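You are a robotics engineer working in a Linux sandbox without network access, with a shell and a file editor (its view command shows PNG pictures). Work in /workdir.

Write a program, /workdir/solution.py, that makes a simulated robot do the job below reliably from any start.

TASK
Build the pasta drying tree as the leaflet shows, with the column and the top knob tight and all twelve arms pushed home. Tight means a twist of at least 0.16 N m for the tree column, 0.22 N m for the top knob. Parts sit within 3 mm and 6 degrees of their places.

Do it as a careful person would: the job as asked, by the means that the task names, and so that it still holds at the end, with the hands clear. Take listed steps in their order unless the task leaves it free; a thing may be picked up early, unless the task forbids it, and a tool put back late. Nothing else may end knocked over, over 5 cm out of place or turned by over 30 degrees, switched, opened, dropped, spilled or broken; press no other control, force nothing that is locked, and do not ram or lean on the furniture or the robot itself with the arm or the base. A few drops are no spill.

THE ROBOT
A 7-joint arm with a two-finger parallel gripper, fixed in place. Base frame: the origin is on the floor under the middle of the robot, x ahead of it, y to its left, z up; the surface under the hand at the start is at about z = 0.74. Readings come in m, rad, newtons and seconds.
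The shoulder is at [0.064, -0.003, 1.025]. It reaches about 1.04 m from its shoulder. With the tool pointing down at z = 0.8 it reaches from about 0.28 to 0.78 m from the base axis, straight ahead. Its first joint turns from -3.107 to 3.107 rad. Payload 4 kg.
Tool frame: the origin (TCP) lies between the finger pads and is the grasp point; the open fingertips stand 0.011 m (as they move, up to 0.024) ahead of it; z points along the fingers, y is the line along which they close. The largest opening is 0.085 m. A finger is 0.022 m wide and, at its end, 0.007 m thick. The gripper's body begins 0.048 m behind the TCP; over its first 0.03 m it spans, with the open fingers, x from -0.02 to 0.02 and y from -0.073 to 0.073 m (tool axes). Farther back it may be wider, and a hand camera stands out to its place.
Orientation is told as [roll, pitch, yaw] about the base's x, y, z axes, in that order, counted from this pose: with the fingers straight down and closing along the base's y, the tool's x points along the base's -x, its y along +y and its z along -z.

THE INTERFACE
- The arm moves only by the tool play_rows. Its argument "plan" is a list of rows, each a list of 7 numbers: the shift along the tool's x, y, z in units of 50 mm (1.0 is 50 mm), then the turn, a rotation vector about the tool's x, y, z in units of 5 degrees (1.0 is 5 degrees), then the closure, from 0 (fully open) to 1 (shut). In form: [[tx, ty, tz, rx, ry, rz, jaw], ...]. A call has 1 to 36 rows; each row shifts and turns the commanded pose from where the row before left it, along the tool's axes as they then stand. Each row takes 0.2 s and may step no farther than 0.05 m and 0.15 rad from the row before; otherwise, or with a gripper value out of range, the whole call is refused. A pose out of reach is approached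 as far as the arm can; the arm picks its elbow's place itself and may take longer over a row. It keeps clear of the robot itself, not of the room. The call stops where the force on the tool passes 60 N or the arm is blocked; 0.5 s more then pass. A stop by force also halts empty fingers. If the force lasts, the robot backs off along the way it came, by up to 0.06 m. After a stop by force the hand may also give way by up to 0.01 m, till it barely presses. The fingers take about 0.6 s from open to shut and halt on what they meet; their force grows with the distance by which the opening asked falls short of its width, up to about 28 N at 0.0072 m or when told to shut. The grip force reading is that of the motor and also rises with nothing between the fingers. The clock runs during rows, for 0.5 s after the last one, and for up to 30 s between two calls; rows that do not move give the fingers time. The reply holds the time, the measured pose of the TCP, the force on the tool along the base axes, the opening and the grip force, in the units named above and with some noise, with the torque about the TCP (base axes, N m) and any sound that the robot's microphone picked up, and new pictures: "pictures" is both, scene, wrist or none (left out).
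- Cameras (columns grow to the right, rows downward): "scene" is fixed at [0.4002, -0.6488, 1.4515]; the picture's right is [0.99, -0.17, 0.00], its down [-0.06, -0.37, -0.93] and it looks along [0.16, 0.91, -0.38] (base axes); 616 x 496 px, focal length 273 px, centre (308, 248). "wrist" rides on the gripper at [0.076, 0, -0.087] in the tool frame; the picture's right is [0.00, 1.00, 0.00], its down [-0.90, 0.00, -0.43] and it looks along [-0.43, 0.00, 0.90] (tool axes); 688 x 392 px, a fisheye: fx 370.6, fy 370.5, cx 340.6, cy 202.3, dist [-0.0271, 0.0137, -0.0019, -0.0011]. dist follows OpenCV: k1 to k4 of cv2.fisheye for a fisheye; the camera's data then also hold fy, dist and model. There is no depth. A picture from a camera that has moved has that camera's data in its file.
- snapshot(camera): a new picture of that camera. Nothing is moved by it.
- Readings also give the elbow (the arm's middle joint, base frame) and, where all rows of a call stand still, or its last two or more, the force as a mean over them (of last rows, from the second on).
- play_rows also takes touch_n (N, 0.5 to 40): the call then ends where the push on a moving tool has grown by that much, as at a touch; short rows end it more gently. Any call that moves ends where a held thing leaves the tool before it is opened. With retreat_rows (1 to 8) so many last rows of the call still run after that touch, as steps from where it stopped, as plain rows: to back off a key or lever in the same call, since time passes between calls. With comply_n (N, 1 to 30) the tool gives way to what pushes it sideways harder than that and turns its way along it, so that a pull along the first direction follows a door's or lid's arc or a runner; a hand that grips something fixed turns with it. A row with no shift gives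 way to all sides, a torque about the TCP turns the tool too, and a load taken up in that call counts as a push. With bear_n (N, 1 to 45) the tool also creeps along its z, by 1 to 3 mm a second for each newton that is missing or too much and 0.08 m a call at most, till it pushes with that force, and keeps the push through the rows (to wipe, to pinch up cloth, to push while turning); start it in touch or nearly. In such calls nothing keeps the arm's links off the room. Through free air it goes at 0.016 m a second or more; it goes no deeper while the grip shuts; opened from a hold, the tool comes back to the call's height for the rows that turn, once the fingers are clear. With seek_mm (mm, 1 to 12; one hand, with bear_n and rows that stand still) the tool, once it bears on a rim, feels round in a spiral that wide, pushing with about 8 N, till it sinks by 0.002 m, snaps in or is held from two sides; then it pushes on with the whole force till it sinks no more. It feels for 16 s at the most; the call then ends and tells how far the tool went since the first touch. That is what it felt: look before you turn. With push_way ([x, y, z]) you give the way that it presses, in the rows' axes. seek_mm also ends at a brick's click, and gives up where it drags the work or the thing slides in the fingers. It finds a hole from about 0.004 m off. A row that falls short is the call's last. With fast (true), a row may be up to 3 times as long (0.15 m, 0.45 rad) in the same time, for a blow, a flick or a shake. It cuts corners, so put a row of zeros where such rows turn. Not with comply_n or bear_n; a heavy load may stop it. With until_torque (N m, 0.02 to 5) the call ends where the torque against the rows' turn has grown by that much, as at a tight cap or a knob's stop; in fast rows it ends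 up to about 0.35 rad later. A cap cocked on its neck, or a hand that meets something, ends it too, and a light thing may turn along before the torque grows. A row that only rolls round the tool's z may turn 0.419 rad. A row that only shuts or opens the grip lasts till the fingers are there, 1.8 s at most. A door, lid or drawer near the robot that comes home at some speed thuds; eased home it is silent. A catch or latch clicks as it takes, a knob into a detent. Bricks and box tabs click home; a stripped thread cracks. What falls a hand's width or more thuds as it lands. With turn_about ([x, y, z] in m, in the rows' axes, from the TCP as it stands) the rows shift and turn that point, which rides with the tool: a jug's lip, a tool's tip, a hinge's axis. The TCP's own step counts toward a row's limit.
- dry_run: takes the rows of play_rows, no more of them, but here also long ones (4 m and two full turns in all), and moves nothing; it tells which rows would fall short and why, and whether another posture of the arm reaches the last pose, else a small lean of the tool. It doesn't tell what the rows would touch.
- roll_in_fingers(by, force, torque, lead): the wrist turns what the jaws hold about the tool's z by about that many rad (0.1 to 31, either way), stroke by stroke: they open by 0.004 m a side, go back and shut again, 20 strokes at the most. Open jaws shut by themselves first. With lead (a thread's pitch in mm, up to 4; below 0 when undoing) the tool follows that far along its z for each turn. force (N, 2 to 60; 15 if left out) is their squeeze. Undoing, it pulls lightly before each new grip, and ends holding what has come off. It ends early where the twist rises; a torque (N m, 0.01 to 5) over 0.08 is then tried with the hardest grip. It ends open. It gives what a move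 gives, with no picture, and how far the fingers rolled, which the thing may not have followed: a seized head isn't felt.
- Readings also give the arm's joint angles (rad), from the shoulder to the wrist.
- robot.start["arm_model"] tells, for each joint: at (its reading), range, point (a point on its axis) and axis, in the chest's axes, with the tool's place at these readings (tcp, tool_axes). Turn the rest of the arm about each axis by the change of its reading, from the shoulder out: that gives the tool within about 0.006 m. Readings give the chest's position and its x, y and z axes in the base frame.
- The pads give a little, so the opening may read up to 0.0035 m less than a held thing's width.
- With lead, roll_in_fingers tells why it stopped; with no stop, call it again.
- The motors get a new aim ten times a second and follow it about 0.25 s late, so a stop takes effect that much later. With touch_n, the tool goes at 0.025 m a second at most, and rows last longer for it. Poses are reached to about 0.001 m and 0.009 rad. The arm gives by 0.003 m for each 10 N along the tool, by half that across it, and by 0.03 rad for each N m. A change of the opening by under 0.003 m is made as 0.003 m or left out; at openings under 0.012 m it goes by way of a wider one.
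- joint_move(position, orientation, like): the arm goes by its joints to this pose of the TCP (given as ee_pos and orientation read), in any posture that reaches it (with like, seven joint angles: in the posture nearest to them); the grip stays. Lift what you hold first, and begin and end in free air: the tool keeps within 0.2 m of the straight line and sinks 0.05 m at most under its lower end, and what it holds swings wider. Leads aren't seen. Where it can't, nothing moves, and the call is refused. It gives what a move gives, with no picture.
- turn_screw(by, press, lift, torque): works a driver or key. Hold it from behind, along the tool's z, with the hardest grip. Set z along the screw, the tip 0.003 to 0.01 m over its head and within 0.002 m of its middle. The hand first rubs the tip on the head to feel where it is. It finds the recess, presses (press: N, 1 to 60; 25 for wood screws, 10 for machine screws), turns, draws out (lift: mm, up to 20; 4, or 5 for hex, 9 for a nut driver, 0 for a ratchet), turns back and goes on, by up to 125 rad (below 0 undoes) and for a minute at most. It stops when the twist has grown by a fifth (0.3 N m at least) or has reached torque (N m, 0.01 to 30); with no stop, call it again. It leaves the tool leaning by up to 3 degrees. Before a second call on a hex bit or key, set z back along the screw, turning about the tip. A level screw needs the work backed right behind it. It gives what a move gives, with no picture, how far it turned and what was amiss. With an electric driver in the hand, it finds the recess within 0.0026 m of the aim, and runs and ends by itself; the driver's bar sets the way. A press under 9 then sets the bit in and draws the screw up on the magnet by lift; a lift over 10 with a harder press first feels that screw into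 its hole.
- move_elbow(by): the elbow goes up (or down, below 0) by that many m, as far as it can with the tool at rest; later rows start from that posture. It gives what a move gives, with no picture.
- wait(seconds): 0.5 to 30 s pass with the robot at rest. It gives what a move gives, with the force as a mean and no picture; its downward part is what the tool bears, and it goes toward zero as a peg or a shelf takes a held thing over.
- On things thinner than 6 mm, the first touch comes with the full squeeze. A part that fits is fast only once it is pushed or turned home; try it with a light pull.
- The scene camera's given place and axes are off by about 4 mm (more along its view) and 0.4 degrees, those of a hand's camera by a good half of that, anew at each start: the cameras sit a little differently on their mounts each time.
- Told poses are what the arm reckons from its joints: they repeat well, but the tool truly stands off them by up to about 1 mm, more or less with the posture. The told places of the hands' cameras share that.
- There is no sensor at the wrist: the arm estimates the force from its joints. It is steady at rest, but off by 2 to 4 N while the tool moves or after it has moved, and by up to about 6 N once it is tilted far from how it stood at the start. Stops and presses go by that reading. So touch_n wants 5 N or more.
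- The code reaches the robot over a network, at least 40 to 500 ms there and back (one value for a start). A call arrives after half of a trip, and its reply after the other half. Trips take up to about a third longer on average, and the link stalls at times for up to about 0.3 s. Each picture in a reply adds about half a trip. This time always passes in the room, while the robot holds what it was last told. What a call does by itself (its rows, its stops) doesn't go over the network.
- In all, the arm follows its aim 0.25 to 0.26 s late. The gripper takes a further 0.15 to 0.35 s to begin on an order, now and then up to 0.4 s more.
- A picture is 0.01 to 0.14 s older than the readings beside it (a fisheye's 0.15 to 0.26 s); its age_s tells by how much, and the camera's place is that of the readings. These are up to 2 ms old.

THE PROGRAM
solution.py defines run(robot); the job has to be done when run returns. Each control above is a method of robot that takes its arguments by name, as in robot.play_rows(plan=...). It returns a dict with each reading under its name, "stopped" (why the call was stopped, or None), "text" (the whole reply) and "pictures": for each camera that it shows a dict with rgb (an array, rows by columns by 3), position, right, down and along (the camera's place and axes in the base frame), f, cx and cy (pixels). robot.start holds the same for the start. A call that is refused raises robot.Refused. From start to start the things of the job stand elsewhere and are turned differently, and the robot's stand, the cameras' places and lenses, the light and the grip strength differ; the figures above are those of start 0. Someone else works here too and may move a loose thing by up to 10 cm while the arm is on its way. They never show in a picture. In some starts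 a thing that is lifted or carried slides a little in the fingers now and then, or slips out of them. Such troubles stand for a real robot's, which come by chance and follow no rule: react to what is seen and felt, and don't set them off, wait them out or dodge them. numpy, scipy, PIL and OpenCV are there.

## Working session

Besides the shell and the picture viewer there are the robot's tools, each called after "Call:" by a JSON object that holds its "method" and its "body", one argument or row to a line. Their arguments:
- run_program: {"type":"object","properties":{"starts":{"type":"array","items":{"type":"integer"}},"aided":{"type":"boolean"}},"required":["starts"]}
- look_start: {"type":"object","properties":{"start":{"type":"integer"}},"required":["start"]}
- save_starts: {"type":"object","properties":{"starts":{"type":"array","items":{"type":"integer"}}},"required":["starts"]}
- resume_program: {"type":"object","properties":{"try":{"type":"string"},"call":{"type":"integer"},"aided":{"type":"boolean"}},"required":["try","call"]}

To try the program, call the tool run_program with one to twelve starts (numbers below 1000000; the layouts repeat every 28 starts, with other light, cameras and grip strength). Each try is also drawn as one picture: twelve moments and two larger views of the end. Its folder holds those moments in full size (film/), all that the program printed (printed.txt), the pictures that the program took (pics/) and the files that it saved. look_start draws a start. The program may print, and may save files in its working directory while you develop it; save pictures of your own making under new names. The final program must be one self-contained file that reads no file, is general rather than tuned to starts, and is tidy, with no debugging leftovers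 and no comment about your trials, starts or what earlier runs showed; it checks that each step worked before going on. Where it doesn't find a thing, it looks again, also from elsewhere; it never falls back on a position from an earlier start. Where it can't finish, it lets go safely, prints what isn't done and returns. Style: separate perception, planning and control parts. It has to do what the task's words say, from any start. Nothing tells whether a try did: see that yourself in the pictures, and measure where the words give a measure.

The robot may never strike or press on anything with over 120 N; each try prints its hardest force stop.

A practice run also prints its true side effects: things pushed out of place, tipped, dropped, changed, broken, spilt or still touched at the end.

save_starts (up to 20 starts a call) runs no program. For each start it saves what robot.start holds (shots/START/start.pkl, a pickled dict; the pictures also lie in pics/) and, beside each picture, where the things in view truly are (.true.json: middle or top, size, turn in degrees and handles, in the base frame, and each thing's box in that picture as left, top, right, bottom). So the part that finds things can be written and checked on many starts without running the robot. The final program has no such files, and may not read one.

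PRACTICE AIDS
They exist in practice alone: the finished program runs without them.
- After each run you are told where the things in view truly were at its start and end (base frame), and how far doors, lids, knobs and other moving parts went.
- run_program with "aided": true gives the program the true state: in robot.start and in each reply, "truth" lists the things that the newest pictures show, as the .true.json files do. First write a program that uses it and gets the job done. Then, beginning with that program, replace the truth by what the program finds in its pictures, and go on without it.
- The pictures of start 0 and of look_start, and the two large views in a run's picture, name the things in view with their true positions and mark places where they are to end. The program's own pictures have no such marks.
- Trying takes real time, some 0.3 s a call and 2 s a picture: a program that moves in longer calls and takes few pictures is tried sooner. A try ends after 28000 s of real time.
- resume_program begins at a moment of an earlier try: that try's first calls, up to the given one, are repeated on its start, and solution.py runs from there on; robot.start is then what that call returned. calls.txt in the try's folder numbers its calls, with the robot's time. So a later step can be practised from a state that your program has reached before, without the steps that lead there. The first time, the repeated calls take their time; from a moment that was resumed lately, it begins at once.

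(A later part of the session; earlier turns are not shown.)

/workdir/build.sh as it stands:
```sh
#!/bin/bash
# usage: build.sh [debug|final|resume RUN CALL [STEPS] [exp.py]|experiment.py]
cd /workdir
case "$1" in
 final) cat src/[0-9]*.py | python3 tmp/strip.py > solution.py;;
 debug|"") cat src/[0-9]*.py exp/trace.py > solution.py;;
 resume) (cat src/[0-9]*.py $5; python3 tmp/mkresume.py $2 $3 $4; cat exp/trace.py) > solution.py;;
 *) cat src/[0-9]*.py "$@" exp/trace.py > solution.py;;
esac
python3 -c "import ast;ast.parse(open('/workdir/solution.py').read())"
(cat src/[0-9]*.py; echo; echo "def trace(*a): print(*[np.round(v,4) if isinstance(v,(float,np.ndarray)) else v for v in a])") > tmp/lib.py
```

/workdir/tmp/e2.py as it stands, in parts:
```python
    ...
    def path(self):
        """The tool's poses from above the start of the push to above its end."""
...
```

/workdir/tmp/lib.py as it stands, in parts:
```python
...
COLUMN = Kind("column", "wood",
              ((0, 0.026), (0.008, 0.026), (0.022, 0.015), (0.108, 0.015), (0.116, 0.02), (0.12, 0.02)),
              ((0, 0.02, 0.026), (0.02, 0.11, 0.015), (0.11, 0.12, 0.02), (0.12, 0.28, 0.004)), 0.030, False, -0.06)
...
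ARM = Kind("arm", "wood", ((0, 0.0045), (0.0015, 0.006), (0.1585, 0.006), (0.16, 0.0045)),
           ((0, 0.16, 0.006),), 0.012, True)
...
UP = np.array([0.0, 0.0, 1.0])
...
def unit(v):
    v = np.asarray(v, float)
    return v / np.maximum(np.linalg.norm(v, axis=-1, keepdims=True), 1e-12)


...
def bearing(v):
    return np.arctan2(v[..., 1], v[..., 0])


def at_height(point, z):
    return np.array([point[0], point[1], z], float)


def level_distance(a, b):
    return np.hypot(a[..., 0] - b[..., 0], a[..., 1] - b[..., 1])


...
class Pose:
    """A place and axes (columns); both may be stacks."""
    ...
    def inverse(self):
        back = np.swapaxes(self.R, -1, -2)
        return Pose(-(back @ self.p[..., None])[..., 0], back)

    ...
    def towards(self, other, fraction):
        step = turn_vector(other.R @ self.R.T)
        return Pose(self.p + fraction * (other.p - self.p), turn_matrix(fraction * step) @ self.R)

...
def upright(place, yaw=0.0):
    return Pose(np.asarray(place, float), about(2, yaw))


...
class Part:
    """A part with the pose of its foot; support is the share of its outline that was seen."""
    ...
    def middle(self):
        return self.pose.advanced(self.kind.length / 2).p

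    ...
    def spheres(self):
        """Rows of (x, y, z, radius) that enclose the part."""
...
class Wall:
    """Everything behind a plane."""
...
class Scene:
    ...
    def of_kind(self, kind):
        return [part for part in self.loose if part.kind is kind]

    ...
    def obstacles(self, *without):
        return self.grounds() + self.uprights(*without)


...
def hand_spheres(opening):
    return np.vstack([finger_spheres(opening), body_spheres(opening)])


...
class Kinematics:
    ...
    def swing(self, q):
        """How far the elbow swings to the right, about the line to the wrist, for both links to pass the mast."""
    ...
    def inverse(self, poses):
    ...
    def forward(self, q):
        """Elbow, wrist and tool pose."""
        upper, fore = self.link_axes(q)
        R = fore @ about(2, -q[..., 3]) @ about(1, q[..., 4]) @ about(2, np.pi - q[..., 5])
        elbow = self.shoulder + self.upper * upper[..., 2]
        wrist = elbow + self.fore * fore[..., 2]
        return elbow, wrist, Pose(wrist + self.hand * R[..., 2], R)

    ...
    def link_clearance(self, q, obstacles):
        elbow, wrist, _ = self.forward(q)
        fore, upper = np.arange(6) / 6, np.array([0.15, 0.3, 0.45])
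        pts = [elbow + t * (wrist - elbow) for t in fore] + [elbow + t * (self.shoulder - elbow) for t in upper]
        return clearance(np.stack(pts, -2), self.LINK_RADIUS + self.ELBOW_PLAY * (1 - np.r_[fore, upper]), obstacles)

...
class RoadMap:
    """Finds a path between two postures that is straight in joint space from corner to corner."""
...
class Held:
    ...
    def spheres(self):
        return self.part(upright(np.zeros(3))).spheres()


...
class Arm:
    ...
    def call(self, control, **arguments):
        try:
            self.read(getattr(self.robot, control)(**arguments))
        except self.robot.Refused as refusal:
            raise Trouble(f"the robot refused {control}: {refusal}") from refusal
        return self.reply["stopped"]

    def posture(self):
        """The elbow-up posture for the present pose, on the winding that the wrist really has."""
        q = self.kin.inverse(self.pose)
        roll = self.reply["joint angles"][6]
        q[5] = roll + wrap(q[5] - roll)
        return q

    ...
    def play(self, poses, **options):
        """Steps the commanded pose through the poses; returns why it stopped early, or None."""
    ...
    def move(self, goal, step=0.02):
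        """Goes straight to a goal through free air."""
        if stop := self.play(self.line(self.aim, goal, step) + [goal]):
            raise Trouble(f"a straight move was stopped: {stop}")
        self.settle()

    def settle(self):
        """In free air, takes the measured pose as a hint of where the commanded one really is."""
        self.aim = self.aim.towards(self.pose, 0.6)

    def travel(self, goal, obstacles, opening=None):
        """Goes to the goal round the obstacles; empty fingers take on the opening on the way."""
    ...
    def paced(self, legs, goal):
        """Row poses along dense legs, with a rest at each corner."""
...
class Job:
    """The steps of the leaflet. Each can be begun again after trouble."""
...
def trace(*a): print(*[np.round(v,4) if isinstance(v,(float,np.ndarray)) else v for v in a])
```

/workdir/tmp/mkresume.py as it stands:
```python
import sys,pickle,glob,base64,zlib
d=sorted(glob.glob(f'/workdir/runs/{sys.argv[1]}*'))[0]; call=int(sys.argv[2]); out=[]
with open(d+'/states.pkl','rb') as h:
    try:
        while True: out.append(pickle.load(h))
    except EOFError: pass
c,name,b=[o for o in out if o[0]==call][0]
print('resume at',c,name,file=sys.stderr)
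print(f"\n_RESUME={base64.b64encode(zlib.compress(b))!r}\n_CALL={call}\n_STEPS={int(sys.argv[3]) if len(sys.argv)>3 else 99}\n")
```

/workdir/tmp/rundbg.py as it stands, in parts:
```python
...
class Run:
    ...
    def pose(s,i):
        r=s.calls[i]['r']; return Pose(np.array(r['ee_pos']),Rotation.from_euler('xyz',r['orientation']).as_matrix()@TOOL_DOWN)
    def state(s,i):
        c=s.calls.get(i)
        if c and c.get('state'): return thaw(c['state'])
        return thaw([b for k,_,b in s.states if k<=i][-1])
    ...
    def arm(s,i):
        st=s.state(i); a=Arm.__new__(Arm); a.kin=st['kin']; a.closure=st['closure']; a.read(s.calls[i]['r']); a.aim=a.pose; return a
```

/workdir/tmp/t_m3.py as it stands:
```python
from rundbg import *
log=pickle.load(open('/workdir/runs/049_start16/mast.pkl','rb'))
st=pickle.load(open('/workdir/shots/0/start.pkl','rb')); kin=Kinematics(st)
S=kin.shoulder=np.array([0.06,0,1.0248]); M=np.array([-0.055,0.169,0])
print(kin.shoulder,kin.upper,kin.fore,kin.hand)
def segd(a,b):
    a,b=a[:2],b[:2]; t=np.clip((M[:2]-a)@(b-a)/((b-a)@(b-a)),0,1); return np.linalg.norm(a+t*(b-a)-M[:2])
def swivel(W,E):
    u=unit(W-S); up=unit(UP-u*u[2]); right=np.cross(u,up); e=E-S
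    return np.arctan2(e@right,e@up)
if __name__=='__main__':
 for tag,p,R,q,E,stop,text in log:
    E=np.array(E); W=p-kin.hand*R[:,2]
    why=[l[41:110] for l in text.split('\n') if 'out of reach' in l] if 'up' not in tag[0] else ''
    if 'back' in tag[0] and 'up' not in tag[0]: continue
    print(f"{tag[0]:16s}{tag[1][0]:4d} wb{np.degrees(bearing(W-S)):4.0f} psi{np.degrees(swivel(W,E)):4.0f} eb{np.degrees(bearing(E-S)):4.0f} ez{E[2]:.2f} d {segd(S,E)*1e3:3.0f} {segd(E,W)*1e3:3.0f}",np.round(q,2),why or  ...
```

```bash
cd /workdir/tmp; cat > t_c3.py <<'E'
from rundbg import *
from t_m3 import segd,S,swivel
r=Run('051_start16'); st=r.state(567); kin=st['kin']; sc=st['scene']
a=r.arm(565); a.held=None
goal=r.pose(566)
legs=RoadMap(kin,a.posture(),kin.inverse(goal),hand_spheres(0.0853),sc.obstacles()).legs()
poses=a.paced(legs,goal); print(len(poses),len(legs))
for p in poses:
    q=kin.inverse(p); e,w,_=kin.forward(q)
    print(p.p.round(3),q.round(2),f"sw {np.degrees(kin.swing(q)):.0f} eb {np.degrees(bearing(e-S)):.0f} d {segd(S,e)*1e3:.0f} {segd(e,w)*1e3:.0f}",e.round(3),f"link {kin.link_clearance(q[None],sc.obstacles())[0]*1e3:.0f}")
r=Run('051_start17')
print([p.middle.round(3) for p in r.state(484)['scene'].of_kind(ARM) if level_distance(p.middle,np.array([0.39,-0.067,0]))<0.15])
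print([p.middle.round(3) for p in r.state(487)['scene'].of_kind(ARM) if level_distance(p.middle,np.array([0.39,-0.067,0]))<0.15])
E
python3 t_c3.py; grep -h "leant" /workdir/runs/*/trace.txt /workdir/runs/*/printed.txt | head; grep -l "leant" /workdir/runs/*/trace.txt; grep -h "anew" /workdir/runs/04*/trace.txt /workdir/runs/05*/trace.txt | awk '$6==35.00 || $6==44.00' | head -20
```

```text
[0.06   0.     1.0248] 0.4207774471142673 0.31447311490809515 0.3095026494232319
27 1
[-0.356  0.589  0.828] [ 2.02  1.07  0.9  -0.05  1.    1.27] sw 21 eb 107 d 60 188 [-0.05   0.357  1.219] link 50
[-0.347  0.582  0.842] [ 2.02  1.03  0.92 -0.03  1.02  1.12] sw 20 eb 107 d 60 181 [-0.048  0.35   1.232] link 50
[-0.337  0.575  0.856] [ 2.02  0.99  0.94 -0.01  1.05  0.98] sw 19 eb 107 d 60 173 [-0.046  0.342  1.246] link 50
[-0.326  0.568  0.869] [2.03 0.96 0.96 0.01 1.08 0.83] sw 19 eb 107 d 60 166 [-0.043  0.334  1.259] link 50
[-0.316  0.562  0.882] [2.03 0.92 0.98 0.03 1.1  0.69] sw 18 eb 107 d 60 158 [-0.041  0.326  1.271] link 50
[-0.304  0.555  0.895] [2.03 0.89 1.   0.05 1.13 0.55] sw 18 eb 107 d 60 149 [-0.038  0.317  1.283] link 50
[-0.294  0.547  0.909] [2.03 0.85 1.03 0.07 1.16 0.41] sw 18 eb 107 d 61 141 [-0.034  0.309  1.295] link 50
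[-0.286  0.538  0.923] [2.04 0.81 1.05 0.09 1.18 0.27] sw 18 eb 107 d 62 134 [-0.029  0.301  1.305] link 50
[-0.277  0.528  0.937] [2.04 0.78 1.07 0.11 1.21 0.13] sw 18 eb 106 d 64 127 [-0.023  0.292  1.316] link 50
[-0.268  0.518  0.951] [ 2.04  0.74  1.09  0.13  1.24 -0.01] sw 19 eb 105 d 66 120 [-0.018  0.284  1.326] link 50
[-0.259  0.508  0.964] [ 2.04  0.71  1.11  0.15  1.26 -0.15] sw 19 eb 105 d 69 114 [-0.011  0.275  1.335] link 50
[-0.25   0.498  0.977] [ 2.05  0.67  1.13  0.17  1.29 -0.29] sw 19 eb 104 d 72 109 [-0.005  0.266  1.344] link 50
[-0.24   0.488  0.99 ] [ 2.05  0.64  1.15  0.19  1.32 -0.44] sw 20 eb 103 d 75 105 [0.002 0.257 1.353] link 50
[-0.23   0.477  1.002] [ 2.05  0.6   1.17  0.21  1.34 -0.58] sw 20 eb 102 d 79 102 [0.009 0.248 1.361] link 50
[-0.221  0.466  1.014] [ 2.05  0.56  1.19  0.23  1.37 -0.72] sw 21 eb 100 d 83 100 [0.017 0.239 1.369] link 50
[-0.211  0.455  1.026] [ 2.06  0.53  1.21  0.25  1.4  -0.86] sw 22 eb 99 d 88 100 [0.025 0.23  1.376] link 50
[-0.201  0.444  1.038] [ 2.06  0.49  1.24  0.27  1.42 -1.  ] sw 23 eb 97 d 94 100 [0.034 0.22  1.382] link 50
[-0.191  0.433  1.049] [ 2.06  0.46  1.26  0.29  1.45 -1.15] sw 24 eb 95 d 101 100 [0.043 0.212 1.388] link 50
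[-0.181  0.421  1.06 ] [ 2.06  0.42  1.28  0.31  1.48 -1.29] sw 25 eb 92 d 108 100 [0.052 0.203 1.393] link 50
[-0.171  0.409  1.071] [ 2.07  0.38  1.3   0.33  1.5  -1.44] sw 26 eb 89 d 117 100 [0.062 0.194 1.398] link 50
[-0.162  0.396  1.081] [ 2.07  0.34  1.32  0.35  1.53 -1.59] sw 27 eb 86 d 127 100 [0.074 0.186 1.402] link 50
[-0.152  0.384  1.091] [ 2.07  0.31  1.35  0.37  1.56 -1.74] sw 29 eb 82 d 138 100 [0.086 0.179 1.405] link 50
[-0.143  0.37   1.101] [ 2.07  0.27  1.37  0.39  1.59 -1.9 ] sw 31 eb 77 d 149 100 [0.099 0.172 1.407] link 50
[-0.135  0.355  1.111] [ 2.08  0.22  1.39  0.41  1.62 -2.07] sw 34 eb 72 d 161 100 [0.113 0.167 1.407] link 50
[-0.128  0.339  1.121] [ 2.08  0.18  1.42  0.44  1.65 -2.25] sw 38 eb 67 d 172 100 [0.131 0.165 1.406] link 50
[-0.128  0.339  1.121] [ 2.08  0.18  1.42  0.44  1.65 -2.25] sw 38 eb 67 d 172 100 [0.131 0.165 1.406] link 50
[-0.128  0.339  1.121] [ 2.08  0.18  1.42  0.44  1.65 -2.25] sw 38 eb 67 d 172 100 [0.131 0.165 1.406] link 50
[array([ 0.392, -0.067,  0.746])]
[array([ 0.332, -0.119,  0.746])]
[102 382s]    ! play_rows the forearm leant on something, up to 15 N
[103 384s]    ! play_rows the forearm leant on something, up to 9 N
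[104 386s]    ! play_rows the forearm leant on something, up to 6 N
[566 1393s c101]    ! play_rows the upper arm leant on something, up to 21 N
/workdir/runs/041_start3/trace.txt
/workdir/runs/051_start16/trace.txt
[486 1355s c82]    anew 0.55 35.00 lean 1.12 [ 22.3   0.  105.7]
[494 1245s c83]    anew -0.69 44.00 lean 2.02 [22.3  0.  69.3]
[525 1305s c92]    anew -0.68 44.00 lean 2.02 [22.3  0.  69.3]
[560 1375s c101]    anew -0.14 35.00 lean 2.02 [22.3  0.  69.3]
```

```bash
cd /workdir; python3 - <<'E'
import sys; sys.path.insert(0,'tmp')
from rundbg import *
r=Run('051_start16')
a,b=r.pose(565),r.pose(566)
open('exp/x_mast3.py','w').write(f'''
def run(robot):
    job = Job(robot); arm, kin, scene = job.arm, job.arm.kin, job.scene
    a = Pose(np.array({a.p.tolist()}), np.array({a.R.tolist()})); b = Pose(np.array({b.p.tolist()}), np.array({b.R.tolist()}))
    obstacles = [Wall(0.78 * UP, UP), Part(COLUMN, upright((-0.03, 0.63, 0.74))), Wall(np.array([-0.5, 0, 0]), np.array([1.0, 0, 0]))]
    def psi():
        W = arm.pose.p - kin.hand * arm.pose.axis; u = unit(W - kin.shoulder); up = unit(UP - u * u[2]); e = np.array(arm.reply["elbow"]) - kin.shoulder
        return float(np.degrees(np.arctan2(e @ np.cross(u, up), e @ up)))
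    def state(tag, stop=None):
        q = arm.posture()
        trace(tag, stop, arm.reply["time"], "wb", float(np.degrees(q[0])), "psi", psi(), "plan", float(np.degrees(kin.swing(q))), "E", np.round(arm.reply["elbow"], 3).tolist(), np.round(arm.reply["joint angles"], 2).tolist())
    arm.move(Pose(at_height(arm.pose.p, 1.1), arm.pose.R))
    for n, slow in ((40, 1), (1, 1), (40, 2), (40, 3), (4, 1), (40, 1)):
        arm.travel(a, obstacles, 0.026); arm.call("move_elbow", by=0.3); arm.settle(); state(f"start {{n}} {{slow}}")
        poses = arm.paced(RoadMap(kin, arm.posture(), kin.inverse(b), arm.spheres(), obstacles).legs(), b)
        poses = [one.towards(other, (i + 1) / slow) for one, other in itertools.pairwise([arm.aim] + poses) for i in range(slow)]
        for i in range(0, len(poses), n * slow):
            stop = arm.play(poses[i:i + n * slow]); state(f"  row {{i}}", stop)
        arm.settle()
''')
E
./build.sh exp/x_mast3.py
```

```text
(no output)
```

Call:
{"method": "run_program", "body": {
  "starts": [16],
  "aided": true
}}

```text
start 16: the program ran to its end; ended at 151 s after 59 calls; force stops 0; side effects: none; picture: runs/052_start16/film.png
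truly, at the start (base frame, m): marble base middle [0.111, 0.317, 0.759], turned -129.0 degrees; arm hub middle [-0.255, 0.381, 0.754], turned -114.0 degrees; tree spacer middle [0.21, 0.516, 0.75], turned -28.0 degrees; drying arm middle [-0.068, 0.516, 0.746], turned -87.0 degrees; drying arm middle [0.054, 0.487, 0.746], turned 13.0 degrees; drying arm middle [-0.234, 0.52, 0.762], turned 94.0 degrees; drying arm middle [-0.392, 0.442, 0.746], turned 166.0 degrees; arm hub middle [-0.363, 0.347, 0.754], turned 35.0 degrees; tree spacer middle [0.596, 0.275, 0.75], turned 45.0 degrees; drying arm middle [-0.148, 0.525, 0.762], turned 94.0 degrees; drying arm middle [-0.387, 0.577, 0.746], turned -115.0 degrees; drying arm middle [0.42, 0.497, 0.752], turned -175.0 degrees; drying arm middle [0.379, 0.348, 0.746], turned -174.0 degrees; arm hub middle [-0.079, 0.375, 0.754], turned 121.0 degrees; tree spacer middle [0.564, 0.354, 0.75], turned 5.0 degrees; drying arm middle [0.222, 0.629, 0.746], turned 156.0 degrees
truly, at the end (base frame, m): marble base middle [0.111, 0.317, 0.759], turned -129.0 degrees; arm hub middle [-0.255, 0.381, 0.754], turned -114.0 degrees; tree spacer middle [0.21, 0.516, 0.75], turned -28.0 degrees; drying arm middle [-0.072, 0.516, 0.746], turned -84.0 degrees; drying arm middle [0.054, 0.487, 0.746], turned 13.0 degrees; drying arm middle [-0.234, 0.519, 0.762], turned 94.0 degrees; drying arm middle [-0.392, 0.442, 0.746], turned 166.0 degrees; arm hub middle [-0.363, 0.347, 0.754], turned 35.0 degrees; tree spacer middle [0.596, 0.275, 0.75], turned 45.0 degrees; drying arm middle [-0.164, 0.75, 0.746], turned -88.0 degrees; drying arm middle [-0.387, 0.577, 0.746], turned -115.0 degrees; drying arm middle [0.42, 0.497, 0.752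], turned -175.0 degrees; drying arm middle [0.379, 0.348, 0.746], turned -174.0 degrees; arm hub middle [-0.079, 0.375, 0.754], turned 121.0 degrees; tree spacer middle [0.564, 0.354, 0.75], turned 5.0 degrees; drying arm middle [0.222, 0.629, 0.746], turned 156.0 degrees
```

```bash
cd /workdir; cut -c1-200 runs/052_start16/trace.txt
```

```text
[3 8s c0] start 40 1 None 7.50 wb 115.44 psi 20.35 plan 20.74 E [-0.053, 0.362, 1.206] [1.89, 1.13, -0.35, 0.88, -0.14, 0.96, 1.45]
[4 16s c0]   row 0 None 16.40 wb 119.29 psi 33.01 plan 37.51 E [0.12, 0.152, 1.413] [1.26, 0.41, -1.26, 1.39, 0.39, 1.63, -2.18]
[7 27s c0] start 1 1 None 26.80 wb 115.47 psi 24.76 plan 21.26 E [-0.045, 0.368, 1.2] [1.86, 1.15, -0.44, 0.86, -0.04, 0.98, 1.4]
[8 28s c0]   row 0 None 27.70 wb 115.58 psi 22.73 plan 20.18 E [-0.044, 0.359, 1.218] [1.87, 1.1, -0.4, 0.9, -0.05, 0.99, 1.28]
[9 29s c0]   row 1 None 28.60 wb 115.77 psi 20.35 plan 20.17 E [-0.048, 0.35, 1.231] [1.88, 1.06, -0.36, 0.91, -0.07, 1.03, 1.14]
[10 29s c0]   row 2 None 29.40 wb 115.86 psi 16.76 plan 19.29 E [-0.052, 0.339, 1.248] [1.91, 1.02, -0.29, 0.94, -0.12, 1.06, 1.04]
[11 30s c0]   row 3 None 30.30 wb 116.19 psi 15.97 plan 19.09 E [-0.051, 0.33, 1.262] [1.91, 0.98, -0.29, 0.96, -0.08, 1.08, 0.89]
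[12 31s c0]   row 4 None 31.20 wb 116.20 psi 13.99 plan 18.47 E [-0.052, 0.32, 1.274] [1.92, 0.94, -0.25, 0.97, -0.09, 1.11, 0.76]
[13 32s c0]   row 5 None 32.10 wb 116.39 psi 14.67 plan 17.82 E [-0.046, 0.312, 1.286] [1.92, 0.9, -0.27, 1.0, -0.05, 1.13, 0.61]
[14 33s c0]   row 6 None 32.90 wb 116.47 psi 12.73 plan 17.56 E [-0.046, 0.301, 1.299] [1.93, 0.87, -0.24, 1.02, -0.06, 1.15, 0.49]
[15 34s c0]   row 7 None 33.60 wb 116.66 psi 11.09 plan 17.90 E [-0.047, 0.29, 1.31] [1.94, 0.83, -0.21, 1.04, -0.07, 1.19, 0.37]
[16 35s c0]   row 8 None 34.60 wb 116.85 psi 9.27 plan 18.22 E [-0.047, 0.277, 1.323] [1.96, 0.79, -0.18, 1.07, -0.08, 1.21, 0.25]
[17 36s c0]   row 9 None 35.50 wb 117.03 psi 7.60 plan 18.60 E [-0.047, 0.264, 1.334] [1.97, 0.75, -0.14, 1.09, -0.09, 1.23, 0.13]
[18 37s c0]   row 10 None 36.70 wb 117.03 psi 14.05 plan 18.86 E [-0.024, 0.266, 1.34] [1.9, 0.73, -0.3, 1.11, 0.04, 1.25, -0.08]
[19 38s c0]   row 11 None 37.90 wb 117.28 psi 17.67 plan 19.42 E [-0.009, 0.262, 1.347] [1.85, 0.7, -0.4, 1.13, 0.12, 1.28, -0.26]
[20 39s c0]   row 12 None 39.10 wb 117.43 psi 21.57 plan 19.97 E [0.006, 0.26, 1.351] [1.8, 0.69, -0.5, 1.14, 0.19, 1.32, -0.43]
[21 40s c0]   row 13 None 39.90 wb 117.46 psi 20.70 plan 20.39 E [0.01, 0.248, 1.361] [1.79, 0.65, -0.5, 1.16, 0.19, 1.34, -0.56]
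[22 41s c0]   row 14 None 40.70 wb 117.67 psi 21.90 plan 21.12 E [0.02, 0.239, 1.369] [1.76, 0.62, -0.55, 1.19, 0.22, 1.36, -0.71]
[23 42s c0]   row 15 None 41.60 wb 117.76 psi 22.97 plan 21.81 E [0.029, 0.231, 1.375] [1.74, 0.6, -0.6, 1.2, 0.24, 1.39, -0.85]
[24 42s c0]   row 16 None 42.40 wb 117.81 psi 23.53 plan 22.51 E [0.037, 0.222, 1.382] [1.7, 0.57, -0.64, 1.23, 0.26, 1.42, -1.0]
[25 44s c0]   row 17 None 43.60 wb 118.25 psi 27.00 plan 23.80 E [0.051, 0.219, 1.384] [1.65, 0.56, -0.75, 1.24, 0.32, 1.46, -1.17]
[26 44s c0]   row 18 None 44.30 wb 118.08 psi 25.97 plan 24.52 E [0.057, 0.205, 1.392] [1.62, 0.52, -0.76, 1.26, 0.31, 1.47, -1.29]
[27 46s c0]   row 19 None 45.50 wb 118.36 psi 28.65 plan 25.90 E [0.071, 0.2, 1.395] [1.56, 0.51, -0.87, 1.29, 0.36, 1.5, -1.46]
[28 46s c0]   row 20 None 46.30 wb 118.65 psi 27.79 plan 27.59 E [0.076, 0.186, 1.402] [1.53, 0.47, -0.9, 1.31, 0.35, 1.52, -1.58]
[29 47s c0]   row 21 None 47.10 wb 118.71 psi 26.49 plan 29.25 E [0.081, 0.17, 1.409] [1.5, 0.43, -0.92, 1.33, 0.33, 1.53, -1.7]
[30 48s c0]   row 22 None 48.30 wb 118.92 psi 28.22 plan 31.42 E [0.093, 0.163, 1.412] [1.42, 0.42, -1.02, 1.35, 0.35, 1.56, -1.85]
[31 50s c0]   row 23 None 49.50 wb 118.89 psi 30.55 plan 33.96 E [0.108, 0.156, 1.413] [1.33, 0.41, -1.14, 1.38, 0.37, 1.59, -2.02]
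[32 51s c0]   row 24 None 50.70 wb 119.31 psi 32.46 plan 38.03 E [0.121, 0.148, 1.414] [1.24, 0.4, -1.27, 1.4, 0.39, 1.62, -2.18]
[33 52s c0]   row 25 None 51.50 wb 119.30 psi 32.59 plan 37.80 E [0.121, 0.149, 1.414] [1.25, 0.41, -1.27, 1.4, 0.39, 1.62, -2.18]
[34 52s c0]   row 26 None 52.30 wb 119.38 psi 32.58 plan 37.90 E [0.121, 0.149, 1.414] [1.25, 0.41, -1.27, 1.4, 0.39, 1.62, -2.18]
[37 63s c0] start 40 2 None 62.60 wb 115.46 psi 23.80 plan 20.96 E [-0.046, 0.366, 1.202] [1.87, 1.14, -0.41, 0.87, -0.07, 0.97, 1.42]
[39 78s c0]   row 0 None 77.50 wb 119.37 psi 33.25 plan 37.85 E [0.121, 0.152, 1.413] [1.25, 0.41, -1.28, 1.39, 0.4, 1.63, -2.18]
[42 88s c0] start 40 3 None 87.80 wb 115.52 psi 23.81 plan 21.23 E [-0.047, 0.367, 1.202] [1.87, 1.14, -0.42, 0.86, -0.05, 0.97, 1.41]
[45 109s c0]   row 0 None 109.00 wb 119.19 psi 33.06 plan 37.71 E [0.122, 0.15, 1.413] [1.24, 0.41, -1.28, 1.4, 0.39, 1.62, -2.17]
[48 119s c0] start 4 1 None 119.30 wb 115.54 psi 23.86 plan 21.06 E [-0.046, 0.366, 1.203] [1.87, 1.14, -0.42, 0.87, -0.06, 0.96, 1.4]
[49 121s c0]   row 0 None 120.70 wb 116.02 psi 14.92 plan 18.65 E [-0.052, 0.328, 1.263] [1.92, 0.97, -0.27, 0.96, -0.11, 1.07, 0.9]
[50 122s c0]   row 4 None 122.10 wb 116.52 psi 10.86 plan 17.70 E [-0.046, 0.289, 1.311] [1.94, 0.83, -0.2, 1.05, -0.08, 1.18, 0.37]
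[51 124s c1]   row 8 None 124.40 wb 117.10 psi 19.49 plan 19.32 E [-0.004, 0.266, 1.344] [1.83, 0.72, -0.44, 1.12, 0.14, 1.29, -0.27]
[52 126s c1]   row 12 None 125.80 wb 117.51 psi 22.97 plan 21.57 E [0.03, 0.231, 1.375] [1.73, 0.6, -0.6, 1.2, 0.24, 1.39, -0.85]
[53 128s c1]   row 16 None 127.70 wb 118.04 psi 26.72 plan 25.49 E [0.066, 0.196, 1.397] [1.58, 0.49, -0.82, 1.28, 0.32, 1.49, -1.42]
[54 130s c1]   row 20 None 129.90 wb 118.54 psi 30.32 plan 33.19 E [0.107, 0.156, 1.413] [1.33, 0.41, -1.14, 1.37, 0.37, 1.59, -2.0]
[55 132s c1]   row 24 None 131.50 wb 118.71 psi 33.60 plan 36.74 E [0.124, 0.152, 1.412] [1.23, 0.42, -1.29, 1.4, 0.4, 1.62, -2.17]
[58 142s c1] start 40 1 None 141.90 wb 115.40 psi 24.33 plan 20.83 E [-0.045, 0.368, 1.201] [1.86, 1.15, -0.43, 0.86, -0.04, 0.97, 1.4]
[59 151s c1]   row 0 None 150.90 wb 119.11 psi 40.22 plan 37.21 E [0.135, 0.174, 1.401] [1.22, 0.48, -1.4, 1.39, 0.48, 1.66, -2.26]
```

```bash
cd /workdir; grep -h "STEP\|held\|sighted rod\|sighted base\|rest \|peck" runs/047_start15/trace.txt | sed -n '1,75p' | grep -v "held arm" | cut -c1-120 | tail -52; grep -h "STEP\|held\|sighted rod\|rest \|peck" runs/051_start17/trace.txt | grep -A14 "setting the knob" | cut -c1-120
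```

```text
[116 441s c50]    sighted rod 0.00 [0. 0. 0.]
[123 462s c50] peck [0. 0. 0.] -14.28 [ 0.4 -0.5 -0.7]
[124 467s c50] rest 0.12 [ 0.1 -1.1  0.1]
[128 472s c50] STEP fitting the middle spacer
[136 490s c51] held spacer 0.17 0.58 foot [-0.8  0.1 -0.5] tip -0.08 27.30
[136 490s c51]    sighted rod 0.84 [0.6 1.7 2.9]
[138 493s c51] peck [0. 0. 0.] 0.65 [-1.6 -0.8  2.4]
[141 497s c51] peck [ 1.6 -0.9  0. ] 0.87 [-1.2  0.4  4.3]
[144 501s c51] peck [-1.6  0.9  0. ] -15.33 [-0.7 -0.8  2. ]
[145 505s c51] rest 1.07 [-2.3 -0.7  2.1]
[149 510s c51] STEP fitting the top hub
[159 531s c52] held hub 0.06 0.49 foot [-0.8  0.2 -0.5] tip -0.15 56.70
[159 531s c52]    sighted rod 0.84 [0.3 0.8 1.5]
[161 534s c52] peck [0. 0. 0.] 0.78 [-1.7 -1.   4.2]
[164 538s c52] peck [ 1.6 -0.9  0. ] 0.76 [-1.6 -1.3  2.5]
[167 541s c52] peck [-1.6  0.9  0. ] -0.56 [-1.4 -0.5  2.9]
[170 545s c52] peck [-0.9 -1.6  0. ] 1.04 [-1.8  0.   2. ]
[173 549s c52] peck [0.9 1.6 0. ] 0.76 [-1.9 -0.8  2.7]
[176 553s c52] peck [ 0.7 -2.5 -0. ] 0.68 [-1.6  0.6  2.5]
[179 556s c52] peck [2.5 0.7 0. ] 0.56 [-2.8 -0.5  1.4]
[182 560s c52] peck [-2.5 -0.7  0. ] 0.78 [-1.8 -0.7  3. ]
[185 564s c52] peck [-0.7  2.5  0. ] 0.76 [-1.5 -1.   1.6]
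[188 568s c52] peck [ 3.1 -1.8  0. ] 0.76 [-1.   0.8  1.4]
[191 572s c52] peck [-3.1  1.8  0. ] -15.24 [-0.6 -0.9  1.9]
[192 575s c52] rest 0.98 [-2.7 -1.3  2.4]
[196 581s c52] STEP fitting the top spacer
[204 602s c54] held spacer 0.37 0.59 foot [-0.6  0.  -0.4] tip -0.11 28.10
[204 602s c54]    sighted rod 0.67 [0.4 1.4 2.6]
[206 605s c54] peck [0. 0. 0.] 0.58 [-2.9  0.6  2.8]
[209 608s c54] peck [ 1.6 -0.9  0. ] 0.28 [-1.9  0.4  2.8]
[212 612s c54] peck [-1.6  0.9  0. ] 0.07 [-0.2 -0.4  3.6]
[215 616s c54] peck [-0.9 -1.6  0. ] 0.45 [-0.7 -0.3  3.8]
[218 620s c54] peck [0.9 1.6 0. ] 0.37 [-2.6  0.4  3.4]
[221 623s c54] peck [ 0.7 -2.5 -0. ] 0.15 [-1.8 -0.9  3. ]
[224 627s c54] peck [2.5 0.7 0. ] 0.35 [-1.4 -1.2  1.4]
[227 631s c54] peck [-2.5 -0.7  0. ] 0.17 [-1.6  0.   2.8]
[230 635s c54] peck [-0.7  2.5  0. ] 0.15 [-1.8 -1.3  2.2]
[233 638s c54] peck [ 3.1 -1.8  0. ] 0.18 [-1.4 -0.7  2.8]
[236 643s c54] peck [-3.1  1.8  0. ] -15.53 [-1.3 -1.2  2.3]
[237 645s c54] rest 0.57 [-3.2 -0.2  2. ]
[241 650s c54] STEP staggering the hubs
[245 657s c54] STEP setting the knob on the rod
[253 676s c56] held knob 0.51 0.71 foot [-1.   0.5  0. ] tip -0.09 34.00
[253 676s c56]    sighted rod 0.00 [0. 0. 0.]
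[260 691s c57] peck [0. 0. 0.] -8.19 [-1.1  0.3  2.8]
[260 691s c57] rest 0.31 [-1.1  0.3  2.8]
[264 697s c57] STEP screwing the knob tight
[288 924s c57] STEP making room at the arms
[288 924s c57] STEP fitting arm 1 of the bottom hub
[311 969s c61] STEP fitting arm 2 of the bottom hub
[333 1013s c65] STEP fitting arm 3 of the bottom hub
[352 1047s c67] STEP fitting arm 4 of the bottom hub
[385 903s c109] STEP setting the knob on the rod
[393 920s c111] held knob 0.45 0.81 foot [-1.2  1.   0.3] tip -0.12 32.80
[393 920s c111]    sighted rod 0.00 [0. 0. 0.]
[400 934s c112] peck [ 0. -0.  0.] -1.40 [-0.5 -1.4 -0.2]
[403 937s c112] peck [-1.3  1.3  0. ] -1.64 [ 1.7 -1.2  0.1]
[406 941s c112] peck [ 1.3 -1.3  0. ] -0.41 [-0.3 -0.1  0.4]
[409 944s c112] peck [1.3 1.3 0. ] -0.50 [0.9 0.  0.3]
[412 948s c112] peck [-1.3 -1.3  0. ] -0.32 [ 1.  -0.7  1.4]
[415 951s c112] peck [ 0.   2.5 -0. ] -1.21 [ 1.  -0.9  2. ]
[418 955s c112] peck [-2.5  0.   0. ] -8.61 [ 0.2 -1.2  0.2]
[418 955s c112] rest -0.11 [ 0.2 -1.2  0.2]
[422 960s c112] STEP screwing the knob tight
[450 1197s c112] STEP making room at the arms
[450 1197s c112] STEP fitting arm 1 of the bottom hub
[492 1282s c130] held arm 0.42 0.99 foot [-1.3  1.  -2.4] tip -0.17 11.60
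```

```bash
cd /workdir && ls && wc -l src/*.py && cat build.sh && cat tmp/ed.py
```

```text
build.sh
exp
pics
runs
shots
solution.py
src
start0
tmp
    95 src/00_head.py
   254 src/10_geometry.py
   468 src/20_views.py
   329 src/30_finding.py
   234 src/40_planning.py
   395 src/50_grasps.py
   159 src/60_control.py
   284 src/70_looking.py
   364 src/80_hands.py
   173 src/90_job.py
  2755 total
#!/bin/bash
# usage: build.sh [debug|final|resume RUN CALL [STEPS] [exp.py]|experiment.py]
cd /workdir
case "$1" in
 final) cat src/[0-9]*.py | python3 tmp/strip.py > solution.py;;
 debug|"") cat src/[0-9]*.py exp/trace.py > solution.py;;
 resume) (cat src/[0-9]*.py $5; python3 tmp/mkresume.py $2 $3 $4; cat exp/trace.py) > solution.py;;
 *) cat src/[0-9]*.py "$@" exp/trace.py > solution.py;;
esac
python3 -c "import ast;ast.parse(open('/workdir/solution.py').read())"
(cat src/[0-9]*.py; echo; echo "def trace(*a): print(*[np.round(v,4) if isinstance(v,(float,np.ndarray)) else v for v in a])") > tmp/lib.py
def sub(path, old, new, count=1):
    path='/workdir/src/'+path if '/' not in path else path
    s=open(path).read(); assert old in s, (path, old); open(path,'w').write(s.replace(old,new,count))
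def between(path, a, b, new):
    path='/workdir/src/'+path if '/' not in path else path
    s=open(path).read(); i=s.index(a); j=s.index(b,i) if b else len(s); open(path,'w').write(s[:i]+new+s[j:])
```

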